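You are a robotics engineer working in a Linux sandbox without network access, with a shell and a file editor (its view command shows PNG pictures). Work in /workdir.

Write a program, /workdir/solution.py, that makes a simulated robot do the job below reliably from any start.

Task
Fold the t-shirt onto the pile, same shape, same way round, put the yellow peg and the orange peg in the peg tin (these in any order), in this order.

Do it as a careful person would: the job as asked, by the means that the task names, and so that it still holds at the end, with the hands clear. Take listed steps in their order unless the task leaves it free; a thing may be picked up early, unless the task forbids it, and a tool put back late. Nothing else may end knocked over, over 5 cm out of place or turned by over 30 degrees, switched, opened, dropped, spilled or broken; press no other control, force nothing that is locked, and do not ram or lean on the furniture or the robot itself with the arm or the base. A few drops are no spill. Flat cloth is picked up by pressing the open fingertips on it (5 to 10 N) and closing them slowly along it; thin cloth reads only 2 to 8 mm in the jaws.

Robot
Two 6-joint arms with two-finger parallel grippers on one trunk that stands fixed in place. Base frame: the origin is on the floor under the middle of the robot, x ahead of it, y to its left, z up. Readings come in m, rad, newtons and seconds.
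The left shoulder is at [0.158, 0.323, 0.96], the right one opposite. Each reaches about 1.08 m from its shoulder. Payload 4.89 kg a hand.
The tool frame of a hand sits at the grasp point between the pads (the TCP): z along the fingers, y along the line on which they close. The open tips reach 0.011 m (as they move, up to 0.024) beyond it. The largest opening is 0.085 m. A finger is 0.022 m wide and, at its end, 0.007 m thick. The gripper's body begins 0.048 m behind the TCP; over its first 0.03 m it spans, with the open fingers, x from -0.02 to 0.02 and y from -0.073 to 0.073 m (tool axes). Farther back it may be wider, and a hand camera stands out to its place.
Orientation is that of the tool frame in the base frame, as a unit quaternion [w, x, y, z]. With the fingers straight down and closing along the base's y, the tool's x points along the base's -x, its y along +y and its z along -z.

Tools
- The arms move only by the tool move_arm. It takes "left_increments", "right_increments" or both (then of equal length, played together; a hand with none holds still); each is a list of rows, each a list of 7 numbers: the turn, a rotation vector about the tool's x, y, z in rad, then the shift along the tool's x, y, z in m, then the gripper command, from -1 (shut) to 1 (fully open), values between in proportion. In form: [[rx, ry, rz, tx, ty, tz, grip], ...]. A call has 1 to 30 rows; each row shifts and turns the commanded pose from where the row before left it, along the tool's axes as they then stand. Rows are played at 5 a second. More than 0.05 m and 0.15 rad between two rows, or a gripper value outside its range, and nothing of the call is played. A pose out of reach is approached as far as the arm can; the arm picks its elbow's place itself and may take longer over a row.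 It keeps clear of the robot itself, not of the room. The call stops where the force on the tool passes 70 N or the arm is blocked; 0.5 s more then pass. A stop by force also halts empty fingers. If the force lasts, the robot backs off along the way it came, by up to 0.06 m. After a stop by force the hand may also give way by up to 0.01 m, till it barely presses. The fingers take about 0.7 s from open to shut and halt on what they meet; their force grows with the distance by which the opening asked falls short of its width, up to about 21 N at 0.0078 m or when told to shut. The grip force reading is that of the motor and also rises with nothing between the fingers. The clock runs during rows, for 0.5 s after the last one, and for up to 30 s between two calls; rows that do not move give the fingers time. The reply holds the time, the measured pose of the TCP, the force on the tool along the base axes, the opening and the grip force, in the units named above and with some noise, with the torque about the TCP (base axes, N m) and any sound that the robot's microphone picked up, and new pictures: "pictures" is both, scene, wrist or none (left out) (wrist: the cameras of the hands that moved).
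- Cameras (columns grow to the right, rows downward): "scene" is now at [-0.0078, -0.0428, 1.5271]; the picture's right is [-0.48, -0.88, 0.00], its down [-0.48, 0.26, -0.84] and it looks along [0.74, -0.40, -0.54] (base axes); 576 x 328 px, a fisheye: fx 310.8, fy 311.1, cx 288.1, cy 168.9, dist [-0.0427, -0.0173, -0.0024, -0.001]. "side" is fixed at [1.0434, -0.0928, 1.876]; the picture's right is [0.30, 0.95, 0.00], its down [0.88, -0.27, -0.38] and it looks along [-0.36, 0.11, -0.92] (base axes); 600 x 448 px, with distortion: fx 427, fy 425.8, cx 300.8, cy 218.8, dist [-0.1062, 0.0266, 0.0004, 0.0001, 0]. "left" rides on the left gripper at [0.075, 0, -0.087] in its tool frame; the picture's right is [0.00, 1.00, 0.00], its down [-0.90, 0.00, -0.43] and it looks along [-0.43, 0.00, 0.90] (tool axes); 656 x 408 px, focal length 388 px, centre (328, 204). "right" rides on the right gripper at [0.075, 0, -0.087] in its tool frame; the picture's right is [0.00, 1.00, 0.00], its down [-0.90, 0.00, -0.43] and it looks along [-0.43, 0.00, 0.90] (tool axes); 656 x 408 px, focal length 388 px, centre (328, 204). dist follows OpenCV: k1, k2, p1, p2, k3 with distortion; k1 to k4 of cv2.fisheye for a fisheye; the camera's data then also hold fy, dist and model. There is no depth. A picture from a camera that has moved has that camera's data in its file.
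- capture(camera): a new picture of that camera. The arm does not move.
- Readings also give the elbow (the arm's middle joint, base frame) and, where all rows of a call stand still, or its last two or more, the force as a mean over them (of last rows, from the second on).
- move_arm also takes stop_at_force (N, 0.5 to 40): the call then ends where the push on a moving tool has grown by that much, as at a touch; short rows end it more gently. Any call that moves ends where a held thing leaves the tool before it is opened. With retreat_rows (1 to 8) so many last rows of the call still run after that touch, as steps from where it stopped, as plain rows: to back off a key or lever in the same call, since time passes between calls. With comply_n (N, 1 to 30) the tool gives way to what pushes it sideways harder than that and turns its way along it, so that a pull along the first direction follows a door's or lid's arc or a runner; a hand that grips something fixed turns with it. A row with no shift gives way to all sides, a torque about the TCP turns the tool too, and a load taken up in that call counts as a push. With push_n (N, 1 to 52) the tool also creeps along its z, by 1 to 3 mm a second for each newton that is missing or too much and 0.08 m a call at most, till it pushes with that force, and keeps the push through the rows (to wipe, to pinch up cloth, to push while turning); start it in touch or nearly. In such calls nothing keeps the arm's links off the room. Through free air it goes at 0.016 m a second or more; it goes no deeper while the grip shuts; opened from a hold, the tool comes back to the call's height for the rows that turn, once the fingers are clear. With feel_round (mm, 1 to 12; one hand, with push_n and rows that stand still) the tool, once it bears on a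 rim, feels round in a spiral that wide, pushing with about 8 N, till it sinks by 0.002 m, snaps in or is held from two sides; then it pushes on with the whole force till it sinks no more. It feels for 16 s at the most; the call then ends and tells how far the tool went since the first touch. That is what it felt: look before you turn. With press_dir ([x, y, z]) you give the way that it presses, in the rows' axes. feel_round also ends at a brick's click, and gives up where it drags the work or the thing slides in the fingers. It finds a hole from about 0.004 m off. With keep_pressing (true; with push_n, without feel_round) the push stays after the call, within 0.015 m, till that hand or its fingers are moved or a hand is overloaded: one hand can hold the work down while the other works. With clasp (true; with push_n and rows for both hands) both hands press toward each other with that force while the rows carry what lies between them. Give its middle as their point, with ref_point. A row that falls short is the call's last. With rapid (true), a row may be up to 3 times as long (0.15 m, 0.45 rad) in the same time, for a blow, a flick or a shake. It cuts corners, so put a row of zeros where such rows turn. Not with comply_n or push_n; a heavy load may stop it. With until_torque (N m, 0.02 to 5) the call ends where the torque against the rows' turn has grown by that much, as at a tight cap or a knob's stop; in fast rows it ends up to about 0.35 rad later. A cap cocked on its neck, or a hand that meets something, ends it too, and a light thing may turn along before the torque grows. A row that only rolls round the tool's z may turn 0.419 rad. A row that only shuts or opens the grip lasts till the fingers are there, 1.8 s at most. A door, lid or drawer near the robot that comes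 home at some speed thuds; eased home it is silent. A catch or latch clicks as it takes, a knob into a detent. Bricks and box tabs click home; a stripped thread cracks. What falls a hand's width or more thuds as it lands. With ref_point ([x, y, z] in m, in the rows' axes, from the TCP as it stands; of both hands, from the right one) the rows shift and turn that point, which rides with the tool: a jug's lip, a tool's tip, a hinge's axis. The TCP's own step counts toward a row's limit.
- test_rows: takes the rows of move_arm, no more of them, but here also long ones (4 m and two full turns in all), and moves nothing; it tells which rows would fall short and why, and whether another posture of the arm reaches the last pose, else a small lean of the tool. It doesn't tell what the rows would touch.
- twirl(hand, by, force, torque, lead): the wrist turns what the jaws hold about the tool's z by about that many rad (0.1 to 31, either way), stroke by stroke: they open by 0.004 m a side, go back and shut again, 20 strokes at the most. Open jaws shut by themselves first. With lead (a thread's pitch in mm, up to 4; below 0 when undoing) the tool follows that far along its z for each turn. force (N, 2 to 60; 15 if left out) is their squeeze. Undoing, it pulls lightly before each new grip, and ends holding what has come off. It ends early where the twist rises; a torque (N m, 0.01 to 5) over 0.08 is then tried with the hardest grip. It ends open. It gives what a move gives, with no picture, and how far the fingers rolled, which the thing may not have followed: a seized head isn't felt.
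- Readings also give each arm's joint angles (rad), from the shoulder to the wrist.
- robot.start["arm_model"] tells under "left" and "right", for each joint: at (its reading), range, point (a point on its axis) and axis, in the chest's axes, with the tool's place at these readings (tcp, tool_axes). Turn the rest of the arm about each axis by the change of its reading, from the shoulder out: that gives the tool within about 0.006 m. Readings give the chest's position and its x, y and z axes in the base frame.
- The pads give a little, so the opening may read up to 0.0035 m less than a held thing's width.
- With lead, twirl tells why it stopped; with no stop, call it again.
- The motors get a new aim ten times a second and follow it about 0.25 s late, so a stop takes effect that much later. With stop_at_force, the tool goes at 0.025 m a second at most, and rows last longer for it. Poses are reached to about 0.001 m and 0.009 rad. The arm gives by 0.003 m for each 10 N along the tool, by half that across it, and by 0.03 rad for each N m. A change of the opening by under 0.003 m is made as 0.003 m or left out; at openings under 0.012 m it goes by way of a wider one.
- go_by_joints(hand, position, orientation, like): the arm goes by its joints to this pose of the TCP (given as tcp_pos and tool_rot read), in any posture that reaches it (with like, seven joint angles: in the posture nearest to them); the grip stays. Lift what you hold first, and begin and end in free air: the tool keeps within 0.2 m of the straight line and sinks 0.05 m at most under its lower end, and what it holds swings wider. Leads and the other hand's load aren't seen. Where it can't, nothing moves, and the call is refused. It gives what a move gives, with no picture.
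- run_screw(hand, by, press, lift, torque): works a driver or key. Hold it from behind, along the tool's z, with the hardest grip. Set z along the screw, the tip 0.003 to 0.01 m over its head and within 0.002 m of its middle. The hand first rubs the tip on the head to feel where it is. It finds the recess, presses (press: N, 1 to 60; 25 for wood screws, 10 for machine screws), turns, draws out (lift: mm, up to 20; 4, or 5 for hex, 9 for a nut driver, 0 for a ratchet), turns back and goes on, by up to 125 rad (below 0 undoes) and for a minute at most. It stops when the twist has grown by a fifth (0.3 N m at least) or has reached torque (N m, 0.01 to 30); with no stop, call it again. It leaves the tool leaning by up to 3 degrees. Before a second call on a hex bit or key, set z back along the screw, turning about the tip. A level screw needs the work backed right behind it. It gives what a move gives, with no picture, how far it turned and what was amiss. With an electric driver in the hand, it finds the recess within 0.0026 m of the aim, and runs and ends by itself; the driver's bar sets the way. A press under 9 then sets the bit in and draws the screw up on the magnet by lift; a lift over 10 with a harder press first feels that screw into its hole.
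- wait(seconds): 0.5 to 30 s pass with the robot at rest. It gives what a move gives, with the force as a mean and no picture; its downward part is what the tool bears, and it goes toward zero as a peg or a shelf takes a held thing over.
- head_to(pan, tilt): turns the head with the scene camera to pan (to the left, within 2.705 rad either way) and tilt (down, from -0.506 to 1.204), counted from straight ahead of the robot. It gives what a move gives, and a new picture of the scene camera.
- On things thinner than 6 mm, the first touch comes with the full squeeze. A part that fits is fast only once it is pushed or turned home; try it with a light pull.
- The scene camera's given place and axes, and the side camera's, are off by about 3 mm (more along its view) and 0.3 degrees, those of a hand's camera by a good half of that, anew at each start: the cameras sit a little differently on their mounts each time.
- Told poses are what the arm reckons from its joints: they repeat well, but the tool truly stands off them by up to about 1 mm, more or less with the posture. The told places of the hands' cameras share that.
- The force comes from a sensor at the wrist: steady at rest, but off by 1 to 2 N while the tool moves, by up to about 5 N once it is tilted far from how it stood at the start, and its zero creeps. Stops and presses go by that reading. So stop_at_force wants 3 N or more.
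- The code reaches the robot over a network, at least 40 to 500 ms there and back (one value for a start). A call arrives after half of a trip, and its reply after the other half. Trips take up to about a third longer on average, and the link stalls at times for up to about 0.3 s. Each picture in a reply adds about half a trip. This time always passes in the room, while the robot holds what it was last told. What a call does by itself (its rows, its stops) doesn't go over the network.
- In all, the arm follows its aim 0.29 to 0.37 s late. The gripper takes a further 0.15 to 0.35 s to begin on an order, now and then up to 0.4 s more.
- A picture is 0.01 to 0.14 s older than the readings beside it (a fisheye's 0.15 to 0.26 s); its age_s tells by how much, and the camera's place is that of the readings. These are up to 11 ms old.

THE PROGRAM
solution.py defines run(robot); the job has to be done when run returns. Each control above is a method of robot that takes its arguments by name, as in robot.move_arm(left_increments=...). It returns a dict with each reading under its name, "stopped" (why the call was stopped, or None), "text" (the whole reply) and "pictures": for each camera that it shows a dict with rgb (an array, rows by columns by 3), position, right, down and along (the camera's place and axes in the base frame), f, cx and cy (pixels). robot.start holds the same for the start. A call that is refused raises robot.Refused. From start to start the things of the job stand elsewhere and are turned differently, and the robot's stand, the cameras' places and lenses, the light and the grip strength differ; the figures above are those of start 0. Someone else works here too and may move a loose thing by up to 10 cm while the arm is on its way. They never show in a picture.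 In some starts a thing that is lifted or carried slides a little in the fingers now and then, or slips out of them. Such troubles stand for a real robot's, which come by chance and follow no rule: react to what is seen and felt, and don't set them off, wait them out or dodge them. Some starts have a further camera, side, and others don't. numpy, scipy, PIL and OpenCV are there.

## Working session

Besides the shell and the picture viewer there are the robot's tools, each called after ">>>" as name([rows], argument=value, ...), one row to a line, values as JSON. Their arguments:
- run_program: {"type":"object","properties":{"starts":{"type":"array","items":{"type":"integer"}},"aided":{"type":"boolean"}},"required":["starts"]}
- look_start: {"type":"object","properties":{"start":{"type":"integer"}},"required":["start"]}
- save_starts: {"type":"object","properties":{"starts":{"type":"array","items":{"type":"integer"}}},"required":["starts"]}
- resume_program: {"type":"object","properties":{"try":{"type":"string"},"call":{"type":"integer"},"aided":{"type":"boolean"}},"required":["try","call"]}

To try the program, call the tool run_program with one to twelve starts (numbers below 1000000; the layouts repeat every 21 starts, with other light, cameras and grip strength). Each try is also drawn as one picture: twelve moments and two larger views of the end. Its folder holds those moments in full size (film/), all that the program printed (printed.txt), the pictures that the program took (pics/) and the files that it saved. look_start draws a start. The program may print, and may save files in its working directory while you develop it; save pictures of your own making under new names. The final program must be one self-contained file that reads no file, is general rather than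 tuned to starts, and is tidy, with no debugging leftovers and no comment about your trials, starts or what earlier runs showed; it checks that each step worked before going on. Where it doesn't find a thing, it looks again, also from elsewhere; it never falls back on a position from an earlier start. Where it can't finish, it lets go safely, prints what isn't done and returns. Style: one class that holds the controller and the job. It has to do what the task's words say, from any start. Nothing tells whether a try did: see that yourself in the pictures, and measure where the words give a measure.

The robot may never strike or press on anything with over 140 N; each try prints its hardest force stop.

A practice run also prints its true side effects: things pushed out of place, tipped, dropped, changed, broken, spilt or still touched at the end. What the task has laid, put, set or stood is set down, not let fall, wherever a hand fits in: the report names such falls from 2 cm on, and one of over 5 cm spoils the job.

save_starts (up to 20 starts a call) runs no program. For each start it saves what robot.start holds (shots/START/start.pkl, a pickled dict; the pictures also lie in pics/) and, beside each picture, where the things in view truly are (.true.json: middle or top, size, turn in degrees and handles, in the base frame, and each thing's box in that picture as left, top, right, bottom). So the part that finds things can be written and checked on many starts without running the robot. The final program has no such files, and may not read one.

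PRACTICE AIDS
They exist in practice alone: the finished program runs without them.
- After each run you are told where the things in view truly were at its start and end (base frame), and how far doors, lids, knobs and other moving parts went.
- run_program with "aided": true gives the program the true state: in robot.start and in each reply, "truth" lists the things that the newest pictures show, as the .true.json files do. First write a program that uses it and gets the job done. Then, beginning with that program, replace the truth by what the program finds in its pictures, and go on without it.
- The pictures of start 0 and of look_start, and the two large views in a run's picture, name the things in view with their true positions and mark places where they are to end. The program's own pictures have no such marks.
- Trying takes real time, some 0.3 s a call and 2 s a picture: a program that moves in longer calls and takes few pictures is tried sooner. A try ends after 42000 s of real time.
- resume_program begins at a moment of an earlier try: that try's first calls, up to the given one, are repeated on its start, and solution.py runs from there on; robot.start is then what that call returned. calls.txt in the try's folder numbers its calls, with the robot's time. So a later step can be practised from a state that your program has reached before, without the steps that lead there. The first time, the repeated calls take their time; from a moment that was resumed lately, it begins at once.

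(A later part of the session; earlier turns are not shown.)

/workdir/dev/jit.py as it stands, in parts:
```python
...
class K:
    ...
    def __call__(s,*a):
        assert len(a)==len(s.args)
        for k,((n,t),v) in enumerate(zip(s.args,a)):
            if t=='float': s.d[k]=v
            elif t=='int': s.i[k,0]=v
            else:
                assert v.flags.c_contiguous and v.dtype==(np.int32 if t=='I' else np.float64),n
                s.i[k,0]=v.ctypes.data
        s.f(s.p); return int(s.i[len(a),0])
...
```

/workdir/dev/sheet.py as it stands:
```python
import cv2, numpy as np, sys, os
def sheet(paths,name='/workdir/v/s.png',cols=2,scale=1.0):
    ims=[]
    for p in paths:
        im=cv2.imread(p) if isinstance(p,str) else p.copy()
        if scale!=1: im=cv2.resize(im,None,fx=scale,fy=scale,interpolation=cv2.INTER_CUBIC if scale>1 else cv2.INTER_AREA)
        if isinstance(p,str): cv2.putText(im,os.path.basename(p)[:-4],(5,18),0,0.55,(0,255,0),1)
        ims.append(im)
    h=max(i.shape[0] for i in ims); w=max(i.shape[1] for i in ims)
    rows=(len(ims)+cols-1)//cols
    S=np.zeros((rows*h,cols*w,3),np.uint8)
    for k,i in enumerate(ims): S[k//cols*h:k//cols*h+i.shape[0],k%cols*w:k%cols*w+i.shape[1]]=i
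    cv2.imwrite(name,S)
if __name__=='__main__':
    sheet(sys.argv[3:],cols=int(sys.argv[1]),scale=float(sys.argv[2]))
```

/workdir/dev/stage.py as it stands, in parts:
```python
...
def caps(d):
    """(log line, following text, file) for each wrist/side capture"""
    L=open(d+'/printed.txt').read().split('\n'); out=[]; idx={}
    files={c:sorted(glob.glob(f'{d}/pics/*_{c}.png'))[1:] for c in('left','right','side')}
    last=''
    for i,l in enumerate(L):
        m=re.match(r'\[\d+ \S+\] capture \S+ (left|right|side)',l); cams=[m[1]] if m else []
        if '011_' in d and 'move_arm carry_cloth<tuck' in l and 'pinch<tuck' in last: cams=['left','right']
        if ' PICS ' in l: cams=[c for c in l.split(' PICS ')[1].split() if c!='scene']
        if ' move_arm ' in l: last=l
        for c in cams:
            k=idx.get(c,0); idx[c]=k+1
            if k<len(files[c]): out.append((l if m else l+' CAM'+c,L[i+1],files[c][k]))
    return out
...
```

```bash
cd /workdir && for n in 2 5 6 7 13 15 32 33 36 38; do echo == $n $(grep ">> pile" runs/011_start$n/printed.txt | grep -o "h 0[.0-9]*"); grep -E "pinch<tuck|carry_cloth<tuck|>> print|PUT" runs/011_start$n/printed.txt | sed 's/move_arm//; s/<tuck<tuck//; s/ out .*//' | cut -c1-170; done; python dev/stage.py 011 'carry_cloth<tuck.*CAMright' 0,1 4 0.72 7 13 33 36 2 5
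```

```text
== 2 h 0.0365
[73 149.6|2214] >> print -0.032 own (71+101j z2) (86-121j z-19) (15-140j z-127) (49+143j z6) neck (127-47j z30)
[74 159.5|2694]  pinch 17 R l: 0.171-0.217j z0.050 F[ 2.3 -0.2 15.6] o0.0084 r: 0.172-0.344j z0.047 F[-1.8  0.  10.8] o0.0053
[75 161.2|2778]  carry_cloth 5  l: 0.106-0.216j z0.137 F[ 0.6 -3.   1.3] o0.0028 r: 0.086-0.345j z0.175 F[ 0.5  2.  -0.9] o0.0048
[76 163.4|2882]  carry_cloth 7  l: 0.210-0.217j z0.056 F[ 0.1 -1.   1.2] o0.0028 r: 0.212-0.344j z0.061 F[-0.8  0.2  0.6] o0.0048
[79 168.2|2972] >> print 0.021 own (84+28j z43) (88-96j z9) (10-137j z-77) (46+12j z49) neck (126+3j z41)
[80 179.1|3991]  pinch 17 R l: 0.045-0.218j z0.049 F[-7.2 -1.9 16.2] o0.0048 r: 0.048-0.344j z0.047 F[-7.3 -0.1 13.8] o0.0045
[81 180.8|4081]  carry_cloth 5  l: 0.111-0.217j z0.138 F[ 1.2 -3.6  1.4] o0.0039 r: 0.134-0.343j z0.176 F[-0.9  1.9 -1.1] o0.0039
[82 182.6|4156]  carry_cloth 5  l: 0.038-0.216j z0.056 F[ 1.9 -2.6  2.2] o0.0039 r: 0.040-0.344j z0.062 F[1.3 1.2 2. ] o0.0045
[85 186.8|4234] >> print -0.013 own (76-33j z43) (70-91j z48) (40-89j z43) (41-38j z51) neck (124-25j z49)
== 5 h 0.0354
[70 170.2|2355] >> print -0.020 own (59+94j z2) (92-131j z-13) (8-141j z-114) (21+161j z4) neck (114-35j z42)
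[71 191.1|3418]  pinch 17 R l: 0.178-0.095j z0.042 F[ 1.  -1.3  0.4] o0.0033 r: 0.179-0.216j z0.044 F[ 2.   0.6 15.5] o0.0039
[72 193.4|3532]  carry_cloth 5  l: 0.115-0.096j z0.137 F[ 0.5 -4.   1.6] o0.0033 r: 0.091-0.216j z0.169 F[ 1.   2.2 -1.9] o0.0039
[73 196.1|3648]  carry_cloth 6  l: 0.207-0.095j z0.056 F[ 0.7 -1.7  0.8] o0.0033 r: 0.205-0.216j z0.054 F[-0.4 -0.3 -0.7] o0.0039
[76 203.3|3755] >> print 0.027 own (82+20j z53) (92-120j z46) (11-153j z-43) (35+54j z48) neck (112+10j z41)
[77 211.0|4047]  pinch 17 R l: 0.049-0.097j z0.049 F[-4.5 -1.5 16.8] o0.0033 r: 0.050-0.216j z0.045 F[ 1.3  0.3 19.7] o0.0033
[78 213.3|4163]  carry_cloth 5  l: 0.112-0.095j z0.136 F[ 0.9 -3.2  0.9] o0.0033 r: 0.132-0.216j z0.168 F[-0.6  2.1 -2.1] o0.0033
[79 215.9|4256]  carry_cloth 6  l: 0.035-0.096j z0.056 F[ 1.4 -1.7  1.1] o0.0033 r: 0.032-0.216j z0.054 F[ 0.5 -0.4  0.3] o0.0033
[82 221.2|4369] >> print 0.009 own (76+26j z51) (47-94j z47) (49-55j z47) (35+69j z37) neck (107-2j z43)
== 6 h 0.0402
[83 177.0|2202] >> print -0.031 own (71+97j z2) (87-118j z-39) (-3-129j z-131) (56+122j z1) neck (116-49j z44)
[84 188.0|2713]  pinch 17 R l: 0.163-0.122j z0.050 F[ 0.4  0.1 10.2] o0.004 r: 0.167-0.248j z0.047 F[0.6 0.1 9.3] o0.0044
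[85 190.0|2825]  carry_cloth 5  l: 0.098-0.123j z0.139 F[-0.7 -1.2 -0.1] o0.004 r: 0.081-0.249j z0.175 F[ 0.8  2.  -1.1] o0.004
[86 192.6|2950]  carry_cloth 7  l: 0.201-0.121j z0.059 F[-2.5  0.8  1.4] o0.004 r: 0.206-0.247j z0.060 F[-0.1  0.1  0.8] o0.004
[89 197.8|3055] >> print 0.027 own (35+61j z45) (70-121j z-7) (-18-143j z-76) (51+49j z48) neck (108+3j z44)
[90 204.9|3517]  pinch 17 R l: 0.041-0.124j z0.050 F[-8.2  0.2 15.3] o0.0044 r: 0.047-0.248j z0.047 F[-5.4  0.6 11.5] o0.0048
[91 206.9|3668]  carry_cloth 5  l: 0.107-0.122j z0.140 F[-0.1 -2.   0.6] o0.004 r: 0.133-0.247j z0.175 F[-0.6  3.6 -1.3] o0.0044
[92 209.0|3766]  carry_cloth 5  l: 0.032-0.123j z0.059 F[ 0.8 -0.2  1.4] o0.004 r: 0.036-0.249j z0.060 F[1. 1. 1.] o0.0044
[95 213.8|3877] >> print -0.001 own (20-30j z46) (58-37j z43) (22-67j z43) (42-22j z50) neck (106-28j z44)
== 7 h 0.0406
[84 164.3|2235] >> print -0.019 own (63+102j z2) (94-133j z-15) (17-145j z-109) (32+142j z1) neck (112-25j z44)
[85 174.5|2700]  pinch 17 R l: 0.183-0.176j z0.050 F[-0.2 -1.4  4.9] o0.0033 r: 0.184-0.305j z0.047 F[-0.9  0.1  8. ] o0.0084
[86 176.3|2789]  carry_cloth 5  l: 0.120-0.178j z0.153 F[-1.1 -3.8 -0.2] o0.0033 r: 0.098-0.307j z0.191 F[ 0.1  1.3 -1.7] o0.0036
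[87 178.5|2897]  carry_cloth 6  l: 0.209-0.175j z0.063 F[-1.4 -3.5 -0.6] o0.0033 r: 0.210-0.303j z0.061 F[-0.1  0.  -0.1] o0.0036
[90 185.2|2997] >> print 0.016 own (36+100j z2) (79-123j z12) (1-144j z-74) (49+56j z47) neck (107+7j z47)
[91 195.2|3426]  pinch 17 R l: 0.042-0.182j z0.050 F[ 0.  -1.5  3.4] o0.0069 r: 0.045-0.308j z0.046 F[ 1.5 -0.6  8.2] o0.0033
[92 197.0|3517]  carry_cloth 5  l: 0.104-0.179j z0.153 F[-0.3 -3.9 -0.3] o0.0039 r: 0.128-0.306j z0.191 F[-0.6  2.1 -1.7] o0.0033
[93 198.9|3612]  carry_cloth 5  l: 0.037-0.182j z0.064 F[ 0.3 -2.8 -0.1] o0.0039 r: 0.038-0.308j z0.062 F[ 0.1  0.8 -0.3] o0.0033
[96 203.4|3702] >> print 0.000 own (36+100j z2) (44-46j z56) (28-73j z52) (49+53j z47) neck (102-15j z43)
== 13 h 0.0374
[95 220.7|3267] >> print -0.028 own (70+101j z2) (74-112j z-44) (29-124j z-129) (28+137j z5) neck (118-31j z40)
[96 226.9|3479]  pinch 17 R l: 0.158-0.035j z0.050 F[ 1.4 -0.1 13.5] o0.0032 r: 0.168-0.162j z0.045 F[ 2.7  0.  14.4] o0.0049
[97 229.1|3601]  carry_cloth 5  l: 0.093-0.039j z0.136 F[-0.9 -2.2  0.1] o0.0032 r: 0.080-0.167j z0.170 F[ 0.7  1.6 -1.6] o0.0049
[98 231.8|3726]  carry_cloth 7  l: 0.192-0.031j z0.057 F[-2.  -1.1  1.1] o0.0032 r: 0.202-0.158j z0.056 F[-1.3  0.3  1. ] o0.0049
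[101 237.2|3850] >> print 0.021 own (71+67j z43) (75-119j z-12) (28-134j z-90) (31+86j z44) neck (116+19j z43)
[102 243.7|4010]  pinch 16 R l: 0.029-0.043j z0.041 F[-1.1 -0.3 -0.5] o0.0 r: 0.039-0.172j z0.036 F[-0.7 -0.8  0.6] o0.0
[103 249.0|4173]  pinch 13  l: 0.030-0.051j z0.039 F[-0.3 -0.3  0.1] o0.0 r: 0.038-0.163j z0.035 F[-0.2 -0.6  0. ] o0.0
[104 254.5|4307]  pinch 13  l: 0.030-0.059j z0.039 F[-0.4 -0.1 -0.5] o0.0 r: 0.038-0.156j z0.034 F[-0.1 -0.6  0. ] o0.0
== 15 h 0.0403
[86 172.1|2329] >> print -0.027 own (71+95j z2) (93-114j z-39) (12-126j z-131) (37+131j z1) neck (107-39j z43)
[87 182.1|2792]  pinch 17 R l: 0.170-0.132j z0.051 F[ 0.8 -0.4  8.9] o0.0027 r: 0.170-0.259j z0.046 F[-1.8  0.9 11.1] o0.0075
[88 183.9|2878]  carry_cloth 5  l: 0.107-0.131j z0.141 F[ 0.1 -1.8  1.8] o0.0027 r: 0.085-0.259j z0.175 F[ 0.6  2.7 -1.2] o0.0033
[89 186.1|2972]  carry_cloth 7  l: 0.204-0.131j z0.062 F[0.7 0.  1.3] o0.0027 r: 0.205-0.258j z0.061 F[-0.9  0.8  0.4] o0.0033
[92 190.9|3068] >> print 0.019 own (22+102j z9) (83-117j z-7) (-4-144j z-77) (26+97j z51) neck (106+3j z43)
[93 196.1|3252]  pinch 17 R l: 0.040-0.131j z0.050 F[ 2.7  0.2 10.3] o0.0033 r: 0.041-0.259j z0.046 F[-1.6  0.2 10.4] o0.0033
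[94 197.8|3336]  carry_cloth 5  l: 0.103-0.131j z0.141 F[ 1.  -0.9  1.2] o0.0027 r: 0.125-0.259j z0.175 F[-0.9  1.8 -0.3] o0.0033
[95 199.6|3421]  carry_cloth 5  l: 0.032-0.131j z0.060 F[1.5 0.1 1.4] o0.0033 r: 0.032-0.259j z0.060 F[0.3 0.4 0.2] o0.0033
[98 204.6|3535] >> print -0.002 own (22+101j z10) (83-117j z-11) (50-115j z24) (26+95j z52) neck (104-14j z43)
== 32 h 0.0404
[74 159.5|3054] >> print -0.023 own (70+103j z3) (70-121j z-10) (85-118j z11) (5+153j z1) neck (128-11j z44)
[75 170.0|3497]  pinch 17 R l: 0.182-0.186j z0.050 F[ 0.4 -0.2  8.1] o0.004 r: 0.186-0.313j z0.047 F[-1.   0.9 11.9] o0.0068
[76 171.9|3591]  carry_cloth 5  l: 0.118-0.186j z0.140 F[-0.3 -2.1  0.1] o0.0036 r: 0.100-0.312j z0.173 F[-0.3  2.4 -2.1] o0.006
[77 174.9|3725]  carry_cloth 6  l: 0.213-0.187j z0.059 F[-0.2 -0.9 -0.2] o0.0036 r: 0.217-0.314j z0.060 F[-0.6  0.7 -0.1] o0.006
[80 181.0|3819] >> print 0.029 own (81+49j z48) (89-109j z24) (97-93j z44) (26+33j z42) neck (123+38j z27)
[81 191.8|4251]  pinch 17 R l: 0.058-0.186j z0.049 F[-1.6 -1.2  7.5] o0.0036 r: 0.063-0.313j z0.046 F[-2.7  1.4 13. ] o0.004
[82 193.6|4315]  carry_cloth 5  l: 0.120-0.185j z0.140 F[ 0.  -1.7 -0.6] o0.0036 r: 0.146-0.312j z0.174 F[-0.8  2.5 -2.1] o0.004
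[83 195.5|4389]  carry_cloth 5  l: 0.043-0.185j z0.060 F[ 1.3 -1.1  0. ] o0.0036 r: 0.047-0.313j z0.058 F[0.  0.6 0.4] o0.004
[86 199.8|4489] >> print -0.001 own (79+30j z52) (19-94j z47) (73-38j z45) (27+22j z43) neck (124+13j z37)
== 33 h 0.0388
[69 145.1|2312] >> print -0.027 own (84+95j z22) (80-126j z-23) (31-147j z-115) (31+120j z1) neck (129-32j z39)
[70 150.6|2533]  pinch 17 R l: 0.161-0.213j z0.050 F[ 3.3  0.1 10.5] o0.0032 r: 0.172-0.338j z0.047 F[-1.9  0.7 14.5] o0.004
[71 152.4|2636]  carry_cloth 5  l: 0.097-0.217j z0.148 F[ 0.8 -2.2  0.9] o0.0032 r: 0.085-0.344j z0.188 F[ 0.3  2.1 -1.4] o0.0035
[72 154.6|2760]  carry_cloth 7  l: 0.195-0.209j z0.058 F[ 0.1 -0.5  0.4] o0.0032 r: 0.207-0.334j z0.059 F[-0.2  0.4 -0.4] o0.0035
[75 159.3|2851] >> print 0.016 own (23+104j z40) (80-128j z0) (26-150j z-67) (31+64j z47) neck (127+13j z39)
[76 178.8|4259]  pinch 17 R l: 0.025-0.224j z0.049 F[-6.7 -1.8 14. ] o0.0051 r: 0.039-0.347j z0.044 F[-5.   0.7 12.2] o0.0168
[77 180.2|4323]  carry_cloth 5  l: 0.086-0.217j z0.142 F[ 1.2 -0.7 -0.3] o0.0051 r: 0.119-0.341j z0.180 F[-0.1  0.5 -0.8] o0.0
[77 180.2|4323] >> PUT BACK
== 36 h 0.0400
[98 189.9|2243] >> print -0.019 own (66+111j z2) (82-112j z-30) (19-118j z-123) (40+161j z4) neck (118-33j z43)
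[99 197.3|2570]  pinch 17 R l: 0.177-0.131j z0.050 F[ 2.4 -0.8  5.8] o0.0044 r: 0.175-0.257j z0.047 F[-0.3  0.1 10.4] o0.0075
[100 199.1|2693]  carry_cloth 5  l: 0.112-0.130j z0.141 F[ 0.4 -2.7  0.6] o0.004 r: 0.089-0.255j z0.175 F[ 0.4  2.3 -1.5] o0.0068
[101 201.2|2827]  carry_cloth 6  l: 0.204-0.131j z0.061 F[-0.1 -1.4  1.2] o0.004 r: 0.202-0.258j z0.061 F[-1.6 -0.4  2. ] o0.0068
[104 206.0|2942] >> print 0.023 own (74+36j z43) (91-101j z7) (25-125j z-78) (44+47j z43) neck (120+15j z46)
[105 211.9|3165]  pinch 17 R l: 0.045-0.130j z0.050 F[ 2.3 -0.1  7. ] o0.0075 r: 0.044-0.255j z0.046 F[ 0.2 -0.4 11. ] o0.0048
[106 213.7|3251]  carry_cloth 5  l: 0.107-0.130j z0.140 F[ 1.2 -2.2  0.5] o0.0064 r: 0.128-0.256j z0.174 F[-0.7  1.  -1.4] o0.0044
[107 215.6|3343]  carry_cloth 5  l: 0.036-0.129j z0.061 F[ 2.1 -0.1  1.1] o0.0068 r: 0.035-0.256j z0.060 F[ 0.8 -0.8  1.3] o0.0044
[110 220.0|3446] >> print 0.000 own (73+32j z43) (79-36j z52) (53-38j z43) (44+47j z43) neck (118-5j z41)
== 38 h 0.0400
[62 129.7|1980] >> print -0.019 own (76+93j z2) (86-122j z-37) (23-125j z-122) (30+130j z8) neck (116-27j z41)
[63 139.8|2429]  pinch 17 R l: 0.168-0.131j z0.050 F[-1.1  0.9  8.2] o0.0036 r: 0.183-0.258j z0.046 F[-0.9 -0.2  6.7] o0.0072
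[64 141.5|2519]  carry_cloth 5  l: 0.105-0.138j z0.140 F[-1.8 -1.5  0.9] o0.0036 r: 0.097-0.268j z0.175 F[-0.6  2.6 -1.6] o0.0032
[65 143.6|2645]  carry_cloth 6  l: 0.195-0.127j z0.059 F[-1.5  0.4 -0.2] o0.0036 r: 0.209-0.254j z0.062 F[-1.1  0.3  0. ] o0.0032
[68 148.1|2749] >> print 0.017 own (47+94j z2) (81-123j z-6) (24-138j z-84) (40+100j z44) neck (114+12j z43)
[69 153.2|2951]  pinch 17 R l: 0.028-0.148j z0.048 F[-2.7 -0.6  8.8] o0.0029 r: 0.044-0.274j z0.046 F[-3.   0.8  8.8] o0.0029
[70 154.9|3030]  carry_cloth 5  l: 0.091-0.140j z0.139 F[-1.2 -1.2  0.2] o0.0024 r: 0.127-0.264j z0.175 F[-2.1  2.5 -1.4] o0.0029
[71 156.6|3109]  carry_cloth 5  l: 0.023-0.147j z0.060 F[0.  0.  0.9] o0.0024 r: 0.038-0.274j z0.060 F[-0.4  0.5  0.3] o0.0029
[74 161.1|3211] >> print -0.001 own (48+94j z2) (43-116j z4) (48-97j z53) (41+93j z46) neck (112-11j z43)
```

View /workdir/v/s.png

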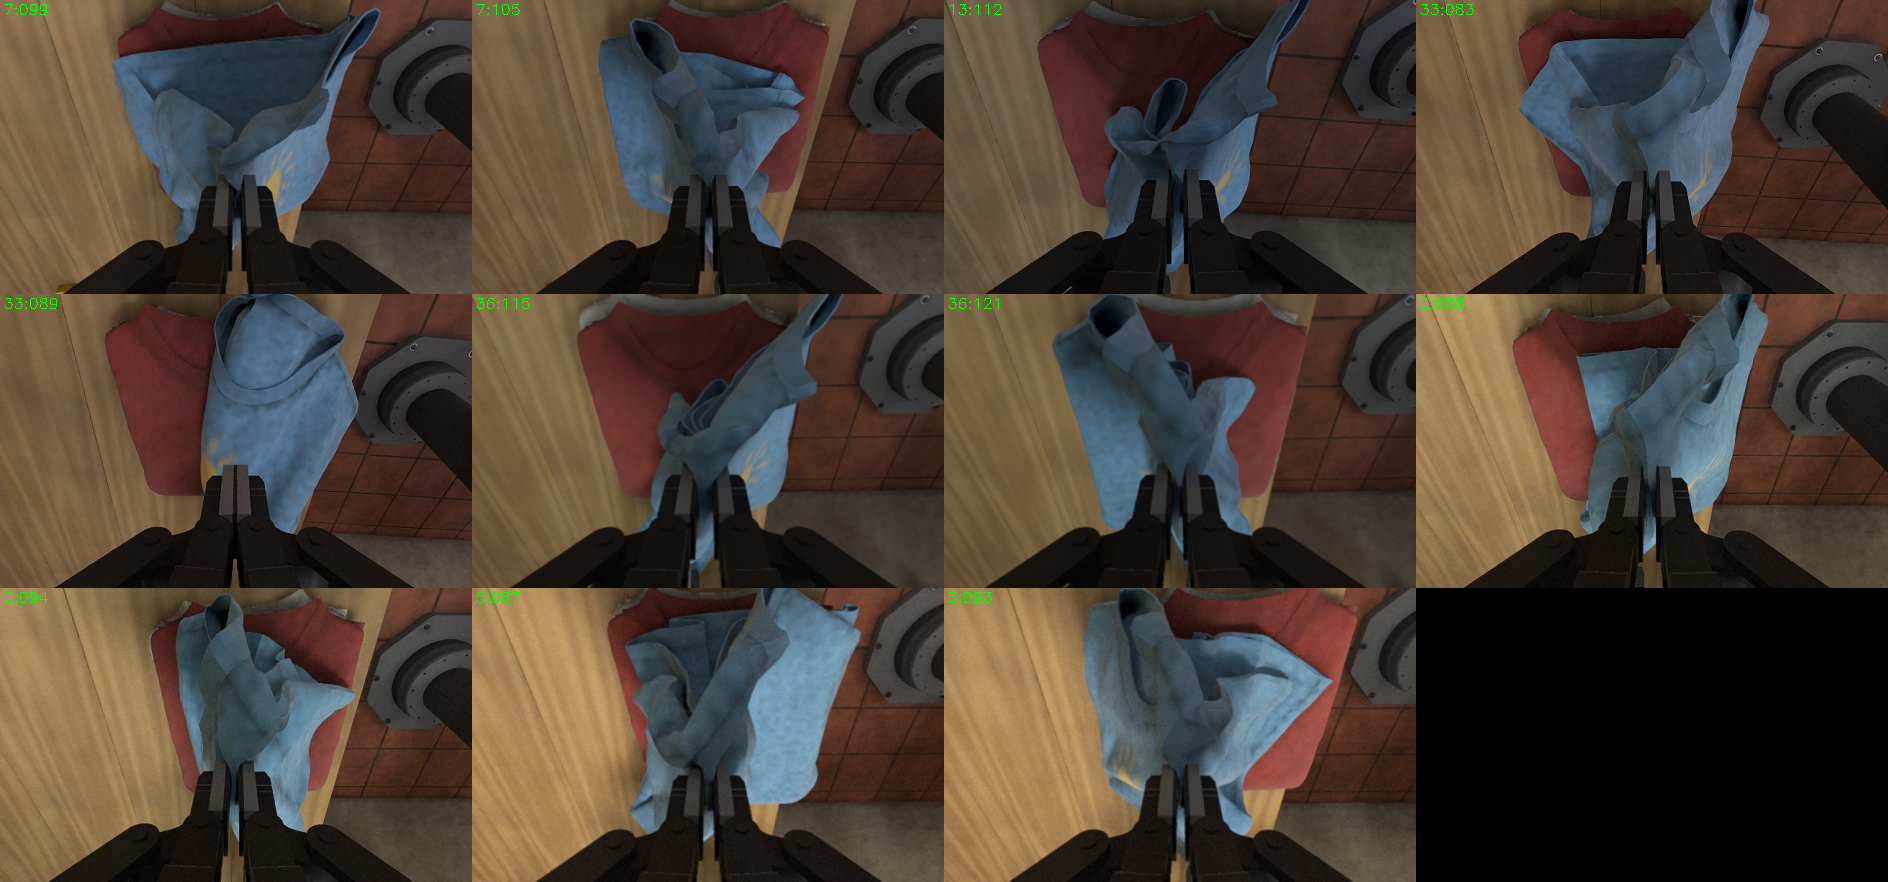

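```bash
cd /workdir && python dev/pv.py 011 'print_offset|see_spread' -4,-3,-2,-1 4 0.0016 0.05 13 33; cp v/s.png v/a.png; for n in 13 18 34; do echo == $n; grep -E "pinch<|carry_cloth|>> (print|waist|area|straight|spread|see pile)|PUT|Stopped|   !" runs/011_start$n/printed.txt | grep -v "stops so far" | grep -v "changed by as much" | sed 's/move_arm//; s/<tuck<tuck//; s/ out .*//; s/np.float64//g; s/<straighten_shirt<straighten_shirt/ D/; s/<halve_onto_pile<halve_onto_pile/ M/; s/<spread_shirt<spread_shirt/ A/' | cut -c1-215; done; python dev/stage.py 011 'see_spread|snap' 0,1,2,3,4,5,6,7 4 0.7 18 34
```

```text
== 13
[52 106.0|917]  pinch A 12  l: 0.171-0.034j z0.005 F[-1.7 -0.8  5.3] o0.0049 r: 0.281-0.235j z0.007 F[0.4 1.2 7.2] o0.0038
[53 110.2|1091]  carry_cloth A 11 R l: -0.020+0.210j z0.443 F[-0.9 -1.4 -1.1] o0.0049 r: -0.021-0.047j z0.472 F[-0.5  1.2 -0.7] o0.0038
[54 113.6|1237]  carry_cloth A 10 R l: -0.005+0.209j z0.021 F[ 0.3 -1.9 -0.8] o0.0049 r: 0.045-0.048j z0.019 F[-0.7  0.9  0.2] o0.0035
[55 116.6|1348] >> spread true 0.095+0.086j -0 corners 0.230-0.097j 0.323+0.162j 0.105+0.208j 0.052-0.055j neck 0.003+0.180j top 0.785
[57 119.4|1358] >> area ((0.09205875000000001), np.int64(0))
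[58 124.8|1450]  pinch D 18 R l: 0.297+0.144j z0.008 F[0.9 1.5 5.3] o0.0032 r: 0.228-0.059j z0.004 F[-1.5  0.2  7.6] o0.0035
[59 128.7|1578]  carry_cloth D 13 R l: -0.049+0.317j z0.459 F[ 0.3  0.  -0.2] o0.0032 r: -0.051+0.097j z0.454 F[ 0.2  0.2 -0.5] o0.0032
[60 132.9|1696]  carry_cloth D 15  l: 0.255+0.318j z0.011 F[-0.2  0.  -0.4] o0.0032 r: 0.256+0.093j z0.010 F[-2.8  0.   3.6] o0.0032
[61 135.1|1757] >> straight True true 0.067+0.197j -0 corners 0.270+0.069j 0.263+0.333j -0.011+0.407j 0.003+0.012j neck 0.002+0.199j top 0.759
[63 138.1|1784] >> see pile 0.185-0.475j 7.9 true 0.190-0.473j -84
[67 147.7|1820] >> see pile 0.195-0.322j -45.0 true 0.199-0.323j -135
[71 158.3|1863] >> see pile 0.095-0.108j -78.5 true 0.096-0.108j -169
[75 166.7|2012] >> see pile 0.117-0.226j -86.5 true 0.118-0.226j -177
[79 174.8|2110] >> see pile 0.101-0.109j -85.7 true 0.104-0.109j -177
[81 177.5|2118] >> area ((0.0672795), np.int64(0))
[81 177.5|2118] >> waist None true 0.053+0.074j -0 corners 0.263-0.017j 0.189+0.254j -0.010+0.232j -0.013-0.045j neck -0.012+0.020j top 0.773
[83 180.2|2126] >> area ((0.06732675), np.int64(0))
[84 186.2|2261]  pinch D 18 R l: 0.188+0.207j z0.003 F[-1.3  1.4  7.6] o0.0035 r: 0.237+0.018j z0.007 F[0.4 0.9 8.4] o0.0038
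[85 190.0|2398]  carry_cloth D 13 R l: -0.049+0.307j z0.460 F[-0.3 -0.1 -0.5] o0.0035 r: -0.052+0.106j z0.455 F[-0.3 -0.8 -0.2] o0.0038
[86 194.1|2530]  carry_cloth D 15  l: 0.251+0.308j z0.012 F[-0.4  0.1  0. ] o0.0035 r: 0.249+0.104j z0.009 F[-2.7 -1.1  4.1] o0.0038
[87 196.3|2606] >> straight True true 0.056+0.206j -0 corners 0.248+0.089j 0.240+0.356j 0.013+0.389j -0.002+0.035j neck 0.009+0.207j top 0.761
[89 199.4|2641] >> area ((0.083493), np.int64(61))
[89 199.4|2641] >> waist (array([ 0.044+0.333j,  0.049+0.078j, -0.059-0.004j]), (0.2545921678294183)) true 0.056+0.206j -0 corners 0.248+0.089j 0.240+0.356j 0.012+0.389j -0.003+0.035j neck 0.010+0.207j top 0.761
[90 205.9|2796]  pinch M 17 R l: 0.046+0.335j z0.003 F[-0.4  0.4  7.5] o0.0032 r: 0.050+0.079j z0.001 F[-0.3  0.4  9.7] o0.0032
[91 212.4|3036]  carry_cloth M 27  l: -0.043-0.244j z0.295 F[-0.6  0.1 -0.7] o0.0028 r: 0.213-0.224j z0.296 F[ 0.   0.  -0.3] o0.0032
[92 215.6|3140]  carry_cloth M 10  l: -0.059-0.021j z0.056 F[-0.3 -0.9 -0.2] o0.0028 r: 0.196-0.003j z0.054 F[-0.1 -0.7 -0.1] o0.0032
[95 220.7|3267] >> print -0.028 own (70+101j z2) (74-112j z-44) (29-124j z-129) (28+137j z5) neck (118-31j z40)
[96 226.9|3479]  pinch 17 R l: 0.158-0.035j z0.050 F[ 1.4 -0.1 13.5] o0.0032 r: 0.168-0.162j z0.045 F[ 2.7  0.  14.4] o0.0049
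[97 229.1|3601]  carry_cloth 5  l: 0.093-0.039j z0.136 F[-0.9 -2.2  0.1] o0.0032 r: 0.080-0.167j z0.170 F[ 0.7  1.6 -1.6] o0.0049
[98 231.8|3726]  carry_cloth 7  l: 0.192-0.031j z0.057 F[-2.  -1.1  1.1] o0.0032 r: 0.202-0.158j z0.056 F[-1.3  0.3  1. ] o0.0049
[101 237.2|3850] >> print 0.021 own (71+67j z43) (75-119j z-12) (28-134j z-90) (31+86j z44) neck (116+19j z43)
[102 243.7|4010]  pinch 16 R l: 0.029-0.043j z0.041 F[-1.1 -0.3 -0.5] o0.0 r: 0.039-0.172j z0.036 F[-0.7 -0.8  0.6] o0.0
[103 249.0|4173]  pinch 13  l: 0.030-0.051j z0.039 F[-0.3 -0.3  0.1] o0.0 r: 0.038-0.163j z0.035 F[-0.2 -0.6  0. ] o0.0
[104 254.5|4307]  pinch 13  l: 0.030-0.059j z0.039 F[-0.4 -0.1 -0.5] o0.0 r: 0.038-0.156j z0.034 F[-0.1 -0.6  0. ] o0.0
Stopped: the fingers got no hold of the shirt. Not done: folding the t-shirt onto the pile; putting the pile and the tin back; putting the pegs in the tin.
== 18
[35 61.9|429]  pinch A 12 R l: 0.155-0.116j z0.003 F[1.5 0.3 4.8] o0.004 r: 0.276-0.309j z0.004 F[-0.9  2.   6.1] o0.0048
[36 65.2|605]  carry_cloth A 11 R l: -0.001+0.159j z0.444 F[-0.2 -3.8 -0.4] o0.004 r: -0.002-0.101j z0.478 F[-0.1  4.4 -0.4] o0.0044
[37 68.6|772]  carry_cloth A 12 R l: -0.005+0.157j z0.023 F[ 0.7 -2.7 -1.1] o0.004 r: 0.044-0.097j z0.025 F[-1.1  3.5  0. ] o0.0044
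[38 70.6|840] >> spread true 0.083+0.053j -0 corners 0.231-0.116j 0.300+0.138j 0.105+0.187j 0.054-0.097j neck 0.006+0.142j top 0.777
[40 73.3|859] >> area ((0.086274), np.int64(0))
[41 78.0|949]  pinch D 17 R l: 0.274+0.108j z0.003 F[1.2 3.1 7.7] o0.0067 r: 0.214-0.087j z0.003 F[-1.  -0.8  3.4] o0.0044
[42 81.6|1064]  carry_cloth D 13 R l: -0.049+0.135j z0.459 F[ 0.3  0.5 -0.8] o0.004 r: -0.052-0.077j z0.462 F[ 0.2  0.1 -0.4] o0.0044
[43 85.7|1187]  carry_cloth D 15  l: 0.272+0.137j z0.013 F[-0.3  0.6 -0.1] o0.004 r: 0.268-0.074j z0.015 F[-0.8 -0.1  0.2] o0.0044
[44 88.1|1271] >> straight True true 0.082+0.021j -0 corners 0.294-0.098j 0.287+0.169j 0.025+0.186j -0.010-0.170j neck -0.002+0.022j top 0.757
[46 90.7|1287] >> see pile 0.259-0.481j -9.0 true 0.262-0.484j -99
[50 98.5|1314] >> see pile 0.275-0.380j -12.3 true 0.277-0.383j -102
[54 108.5|1352] >> see pile 0.100-0.283j -81.3 true 0.101-0.286j -172
[56 110.9|1360] >> area ((0.096615), np.int64(586))
[56 110.9|1360] >> waist (array([ 0.086+0.143j,  0.094-0.103j, -0.073+0.j   ]), (0.24578905077860608)) true 0.082+0.021j -0 corners 0.294-0.098j 0.287+0.169j 0.025+0.186j -0.010-0.170j neck -0.001+0.022j top 0.757
[57 121.0|1624]  pinch M 16 R l: 0.089+0.144j z0.003 F[2.1 0.1 8.3] o0.008 r: 0.094-0.102j z0.003 F[0.3 0.  4.2] o0.0036
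[58 123.1|1686]  carry_cloth M 27  l: 0.087+0.145j z0.205 F[ 0.   0.5 -0.4] o0.0 r: 0.093-0.104j z0.207 F[-0.4 -0.3 -0.2] o0.0036
   ! stopped in row 5 (left hand): the held thing left the tool; the commanded pose is now the measured one
[58 123.1|1686] >> PUT BACK
[59 123.1|1697] capture snap<put_back<carry_cloth left 
[60 123.1|1708] capture snap<put_back<carry_cloth right 
[61 126.2|1774]  put_back<put_back<carry_cloth 5  l: 0.087+0.142j z0.015 F[0.2 0.4 0. ] o0.0 r: 0.095-0.103j z0.015 F[0.5 0.1 1.5] o0.0036
[64 131.2|1873] >> area ((0.0488475), np.int64(0))
[65 136.3|2021]  pinch D 16 R l: 0.175+0.015j z0.003 F[0.9 1.1 4.8] o0.004 r: 0.173-0.109j z0.005 F[-0.5 -3.4 12.2] o0.0044
[66 139.8|2141]  carry_cloth D 12 R l: -0.049+0.096j z0.460 F[ 0.5  0.9 -0.6] o0.004 r: -0.050-0.035j z0.460 F[-0.2  0.4 -0.2] o0.0044
[67 143.8|2270]  carry_cloth D 15  l: 0.271+0.095j z0.012 F[ 0.   0.5 -0.2] o0.004 r: 0.271-0.036j z0.013 F[-0.5 -0.2  0.5] o0.0044
[68 146.2|2341] >> straight True true 0.102+0.017j -0 corners 0.210-0.084j 0.280+0.102j -0.007+0.166j 0.100-0.092j neck -0.024-0.061j top 0.774
[70 148.9|2359] >> area ((0.06555825), np.int64(374))
[70 148.9|2359] >> waist (array([ 0.088+0.103j,  0.05 -0.066j, -0.011-0.032j]), (0.17317503912893065)) true 0.102+0.017j -0 corners 0.210-0.084j 0.280+0.102j -0.007+0.166j 0.100-0.092j neck -0.024-0.061j top 0.774
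[72 150.7|2365] >> area ((0.06552675), np.int64(369))
[73 155.4|2471]  pinch D 17 R l: 0.270+0.080j z0.004 F[ 7.5 10.4  7.7] o0.0063 r: 0.247-0.036j z0.006 F[-7.4 -9.8 12.5] o0.0061
[74 159.1|2624]  carry_cloth D 13 R l: -0.049+0.091j z0.459 F[ 4.9  3.2 -2.4] o0.0061 r: -0.051-0.030j z0.461 F[-4.5 -2.8  1.9] o0.0048
[75 163.1|2785]  carry_cloth D 15  l: 0.270+0.091j z0.012 F[ 7.5  2.4 -2.9] o0.0061 r: 0.270-0.030j z0.013 F[-8.2 -2.2  4.5] o0.0048
[76 165.5|2871] >> straight True true 0.116+0.009j -0 corners 0.245-0.066j 0.270+0.103j 0.004+0.146j 0.135-0.050j neck -0.024-0.087j top 0.775
[78 168.2|2880] >> area ((0.064044), np.int64(405))
[78 168.2|2880] >> waist (array([ 0.069+0.088j,  0.089-0.073j, -0.005-0.023j]), (0.16177607361015078)) true 0.116+0.009j -0 corners 0.245-0.066j 0.270+0.103j 0.004+0.146j 0.135-0.050j neck -0.024-0.087j top 0.775
Stopped: the shirt would not lie straight. Not done: folding the t-shirt onto the pile; putting the pile and the tin back; putting the pegs in the tin.
== 34
[52 93.0|493]  pinch A 12  l: 0.185-0.030j z0.006 F[ 1.8 -0.8  0.8] o0.0039 r: 0.293-0.233j z0.007 F[ 0.   2.4 10.8] o0.0063
[53 96.8|645]  carry_cloth A 11 R l: -0.010+0.211j z0.445 F[ 1.5 -2.6  0.8] o0.0039 r: -0.008-0.047j z0.474 F[-0.5 -0.1  0. ] o0.006
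[54 99.8|763]  carry_cloth A 10 R l: -0.005+0.208j z0.023 F[ 2.1 -2.4  1.3] o0.0039 r: 0.046-0.046j z0.021 F[-0.4  0.   1.2] o0.0051
[55 102.4|830] >> spread true 0.094+0.082j -0 corners 0.242-0.116j 0.327+0.163j 0.107+0.199j 0.004-0.080j neck -0.023+0.165j top 0.777
[57 104.8|859] >> area ((0.096066), np.int64(587))
[58 110.2|946]  pinch D 18 R l: 0.295+0.138j z0.007 F[-0.8 -0.8  4.9] o0.0039 r: 0.237-0.073j z0.005 F[-1.7  0.9  8.5] o0.0069
[59 113.8|1041]  carry_cloth D 13 R l: -0.051+0.306j z0.460 F[-0.3 -0.8 -0.4] o0.0036 r: -0.047+0.078j z0.458 F[-0.3 -0.2  0.2] o0.0033
[60 117.7|1151]  carry_cloth D 16  l: 0.270+0.304j z0.012 F[ 0.1 -0.7  0.4] o0.0036 r: 0.272+0.076j z0.011 F[-1.6 -1.2  3.8] o0.0033
[61 119.6|1216] >> straight True true 0.082+0.188j -0 corners 0.293+0.048j 0.285+0.325j 0.000+0.383j 0.006+0.005j neck 0.006+0.190j top 0.761
[63 122.1|1241] >> see pile 0.199-0.473j 7.6 true 0.200-0.472j -84
[67 130.1|1270] >> see pile 0.217-0.313j -35.4 true 0.217-0.316j -125
[71 139.6|1305] >> see pile 0.091-0.115j -77.8 true 0.089-0.119j -168
[75 147.2|1413] >> see pile 0.116-0.234j -90.0 true 0.112-0.235j -178
[79 154.2|1486] >> see pile 0.112-0.121j -90.0 true 0.108-0.123j -179
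[81 156.3|1492] >> area ((0.07620075), np.int64(0))
[81 156.3|1492] >> waist None true 0.062+0.088j -0 corners 0.284-0.007j 0.196+0.274j 0.014+0.229j -0.006-0.050j neck 0.007+0.012j top 0.766
[83 158.4|1499] >> area ((0.0762975), np.int64(0))
[84 163.2|1583]  pinch D 18 R l: 0.185+0.233j z0.003 F[ 0.5 -0.5  7. ] o0.0039 r: 0.256+0.027j z0.009 F[-1.  -0.2  5.7] o0.0036
[85 166.7|1689]  carry_cloth D 14 R l: -0.050+0.305j z0.460 F[ 0.2 -0.8 -0.2] o0.0039 r: -0.048+0.079j z0.459 F[ 0.   0.1 -0.4] o0.0036
[86 170.8|1811]  carry_cloth D 16  l: 0.270+0.303j z0.012 F[-0.2 -0.6  0.4] o0.0036 r: 0.272+0.078j z0.012 F[-1.4 -1.2  3.9] o0.0033
[87 172.7|1866] >> straight True true 0.082+0.202j -0 corners 0.293+0.059j 0.286+0.311j 0.004+0.390j 0.007+0.033j neck 0.003+0.210j top 0.769
[89 175.3|1885] >> area ((0.09538875000000001), np.int64(523))
[89 175.3|1885] >> waist (array([ 0.092+0.322j,  0.075+0.069j, -0.07 -0.j   ]), (0.25393864813598366)) true 0.082+0.202j -0 corners 0.293+0.059j 0.286+0.311j 0.004+0.390j 0.007+0.033j neck 0.004+0.210j top 0.769
[90 185.8|2215]  pinch M 17 R l: 0.092+0.322j z0.003 F[-0.2 -0.6  6.6] o0.0084 r: 0.077+0.071j z0.003 F[-0.4  0.3  7.5] o0.0075
[91 192.0|2399]  carry_cloth M 27  l: -0.040-0.245j z0.303 F[ 2.1 -1.4  0.9] o0.0 r: 0.219-0.244j z0.300 F[-0.1 -0.1 -0.2] o0.0033
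[91 192.0|2399] >> PUT BACK
[92 192.0|2404] capture snap<put_back<carry_cloth left 
[93 192.0|2408] capture snap<put_back<carry_cloth right 
[94 195.8|2585]  put_back<put_back<carry_cloth 14  l: 0.092+0.323j z0.014 F[-0.1 -0.3  0.1] o0.0 r: 0.077+0.071j z0.015 F[ 0.2 -0.7  1.7] o0.0033
[97 201.2|2697] >> area None
[115 227.0|3239]  pinch A 12 R l: 0.079+0.082j z0.004 F[ 1.2 -0.3  6.8] o0.0075 r: 0.239-0.104j z0.008 F[-0.7  2.4  9.7] o0.0036
[116 229.9|3373]  carry_cloth A 11 R l: -0.050+0.320j z0.444 F[ 1.7 -3.5  0.6] o0.0072 r: -0.048+0.064j z0.476 F[-0.4  0.2 -0.5] o0.0033
[117 232.9|3486]  carry_cloth A 10 R l: -0.005+0.317j z0.022 F[ 1.7 -2.8  0.5] o0.0072 r: 0.047+0.066j z0.022 F[-0.4  0.1  0.9] o0.0033
[118 234.7|3553] >> spread true 0.054+0.194j -0 corners 0.132+0.263j 0.071+0.016j 0.087+0.048j 0.093+0.329j neck 0.045+0.101j top 0.79
[120 236.8|3578] >> area None
[126 250.6|4023]  pinch A 12 R l: 0.041+0.338j z0.004 F[ 0.5 -0.1  7.8] o0.0072 r: 0.081+0.034j z0.004 F[0.1 1.5 7.5] o0.0045
[127 255.1|4169]  carry_cloth A 18 R l: -0.049+0.321j z0.444 F[ 1.7 -0.9  1. ] o0.006 r: -0.047+0.064j z0.475 F[-0.1 -1.7 -0.4] o0.0039
[128 258.7|4271]  carry_cloth A 10 R l: -0.004+0.317j z0.022 F[ 2.1 -2.   1.5] o0.0051 r: 0.047+0.065j z0.022 F[ 0.1 -1.5  0. ] o0.0039
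[129 260.5|4321] >> spread true 0.111+0.196j -0 corners 0.174+0.172j 0.052+0.045j 0.291+0.079j -0.023+0.297j neck 0.185+0.313j top 0.791
[131 262.6|4342] >> area ((0.0613215), np.int64(0))
[132 268.2|4466]  pinch D 19 R l: 0.214+0.241j z0.003 F[-1.1 -0.7  5.5] o0.0051 r: 0.226+0.097j z0.009 F[ 0.6 -0.6  6.1] o0.0036
[133 271.6|4610]  carry_cloth D 13 R l: -0.049+0.268j z0.460 F[-0.2 -0.3 -0.1] o0.0036 r: -0.046+0.116j z0.460 F[ 0.2 -0.5 -0.2] o0.0033
[134 275.3|4745]  carry_cloth D 15  l: 0.255+0.266j z0.012 F[ 0.1 -0.6  0.5] o0.0036 r: 0.258+0.113j z0.012 F[-2.1 -1.4  4. ] o0.0033
[135 277.1|4788] >> straight True true 0.091+0.205j -0 corners -0.029+0.201j -0.017+0.137j 0.308+0.092j 0.000+0.298j neck 0.217+0.270j top 0.769
[137 279.7|4801] >> area ((0.07421175), np.int64(337))
[137 279.7|4801] >> waist (array([0.076+0.29j , 0.104+0.101j, 0.05 +0.041j]), (0.1903291480010417)) true 0.091+0.205j -0 corners -0.029+0.201j -0.017+0.137j 0.308+0.092j 0.000+0.298j neck 0.217+0.270j top 0.769
Stopped: the shirt would not lie straight. Not done: folding the t-shirt onto the pile; putting the pile and the tin back; putting the pegs in the tin.
```

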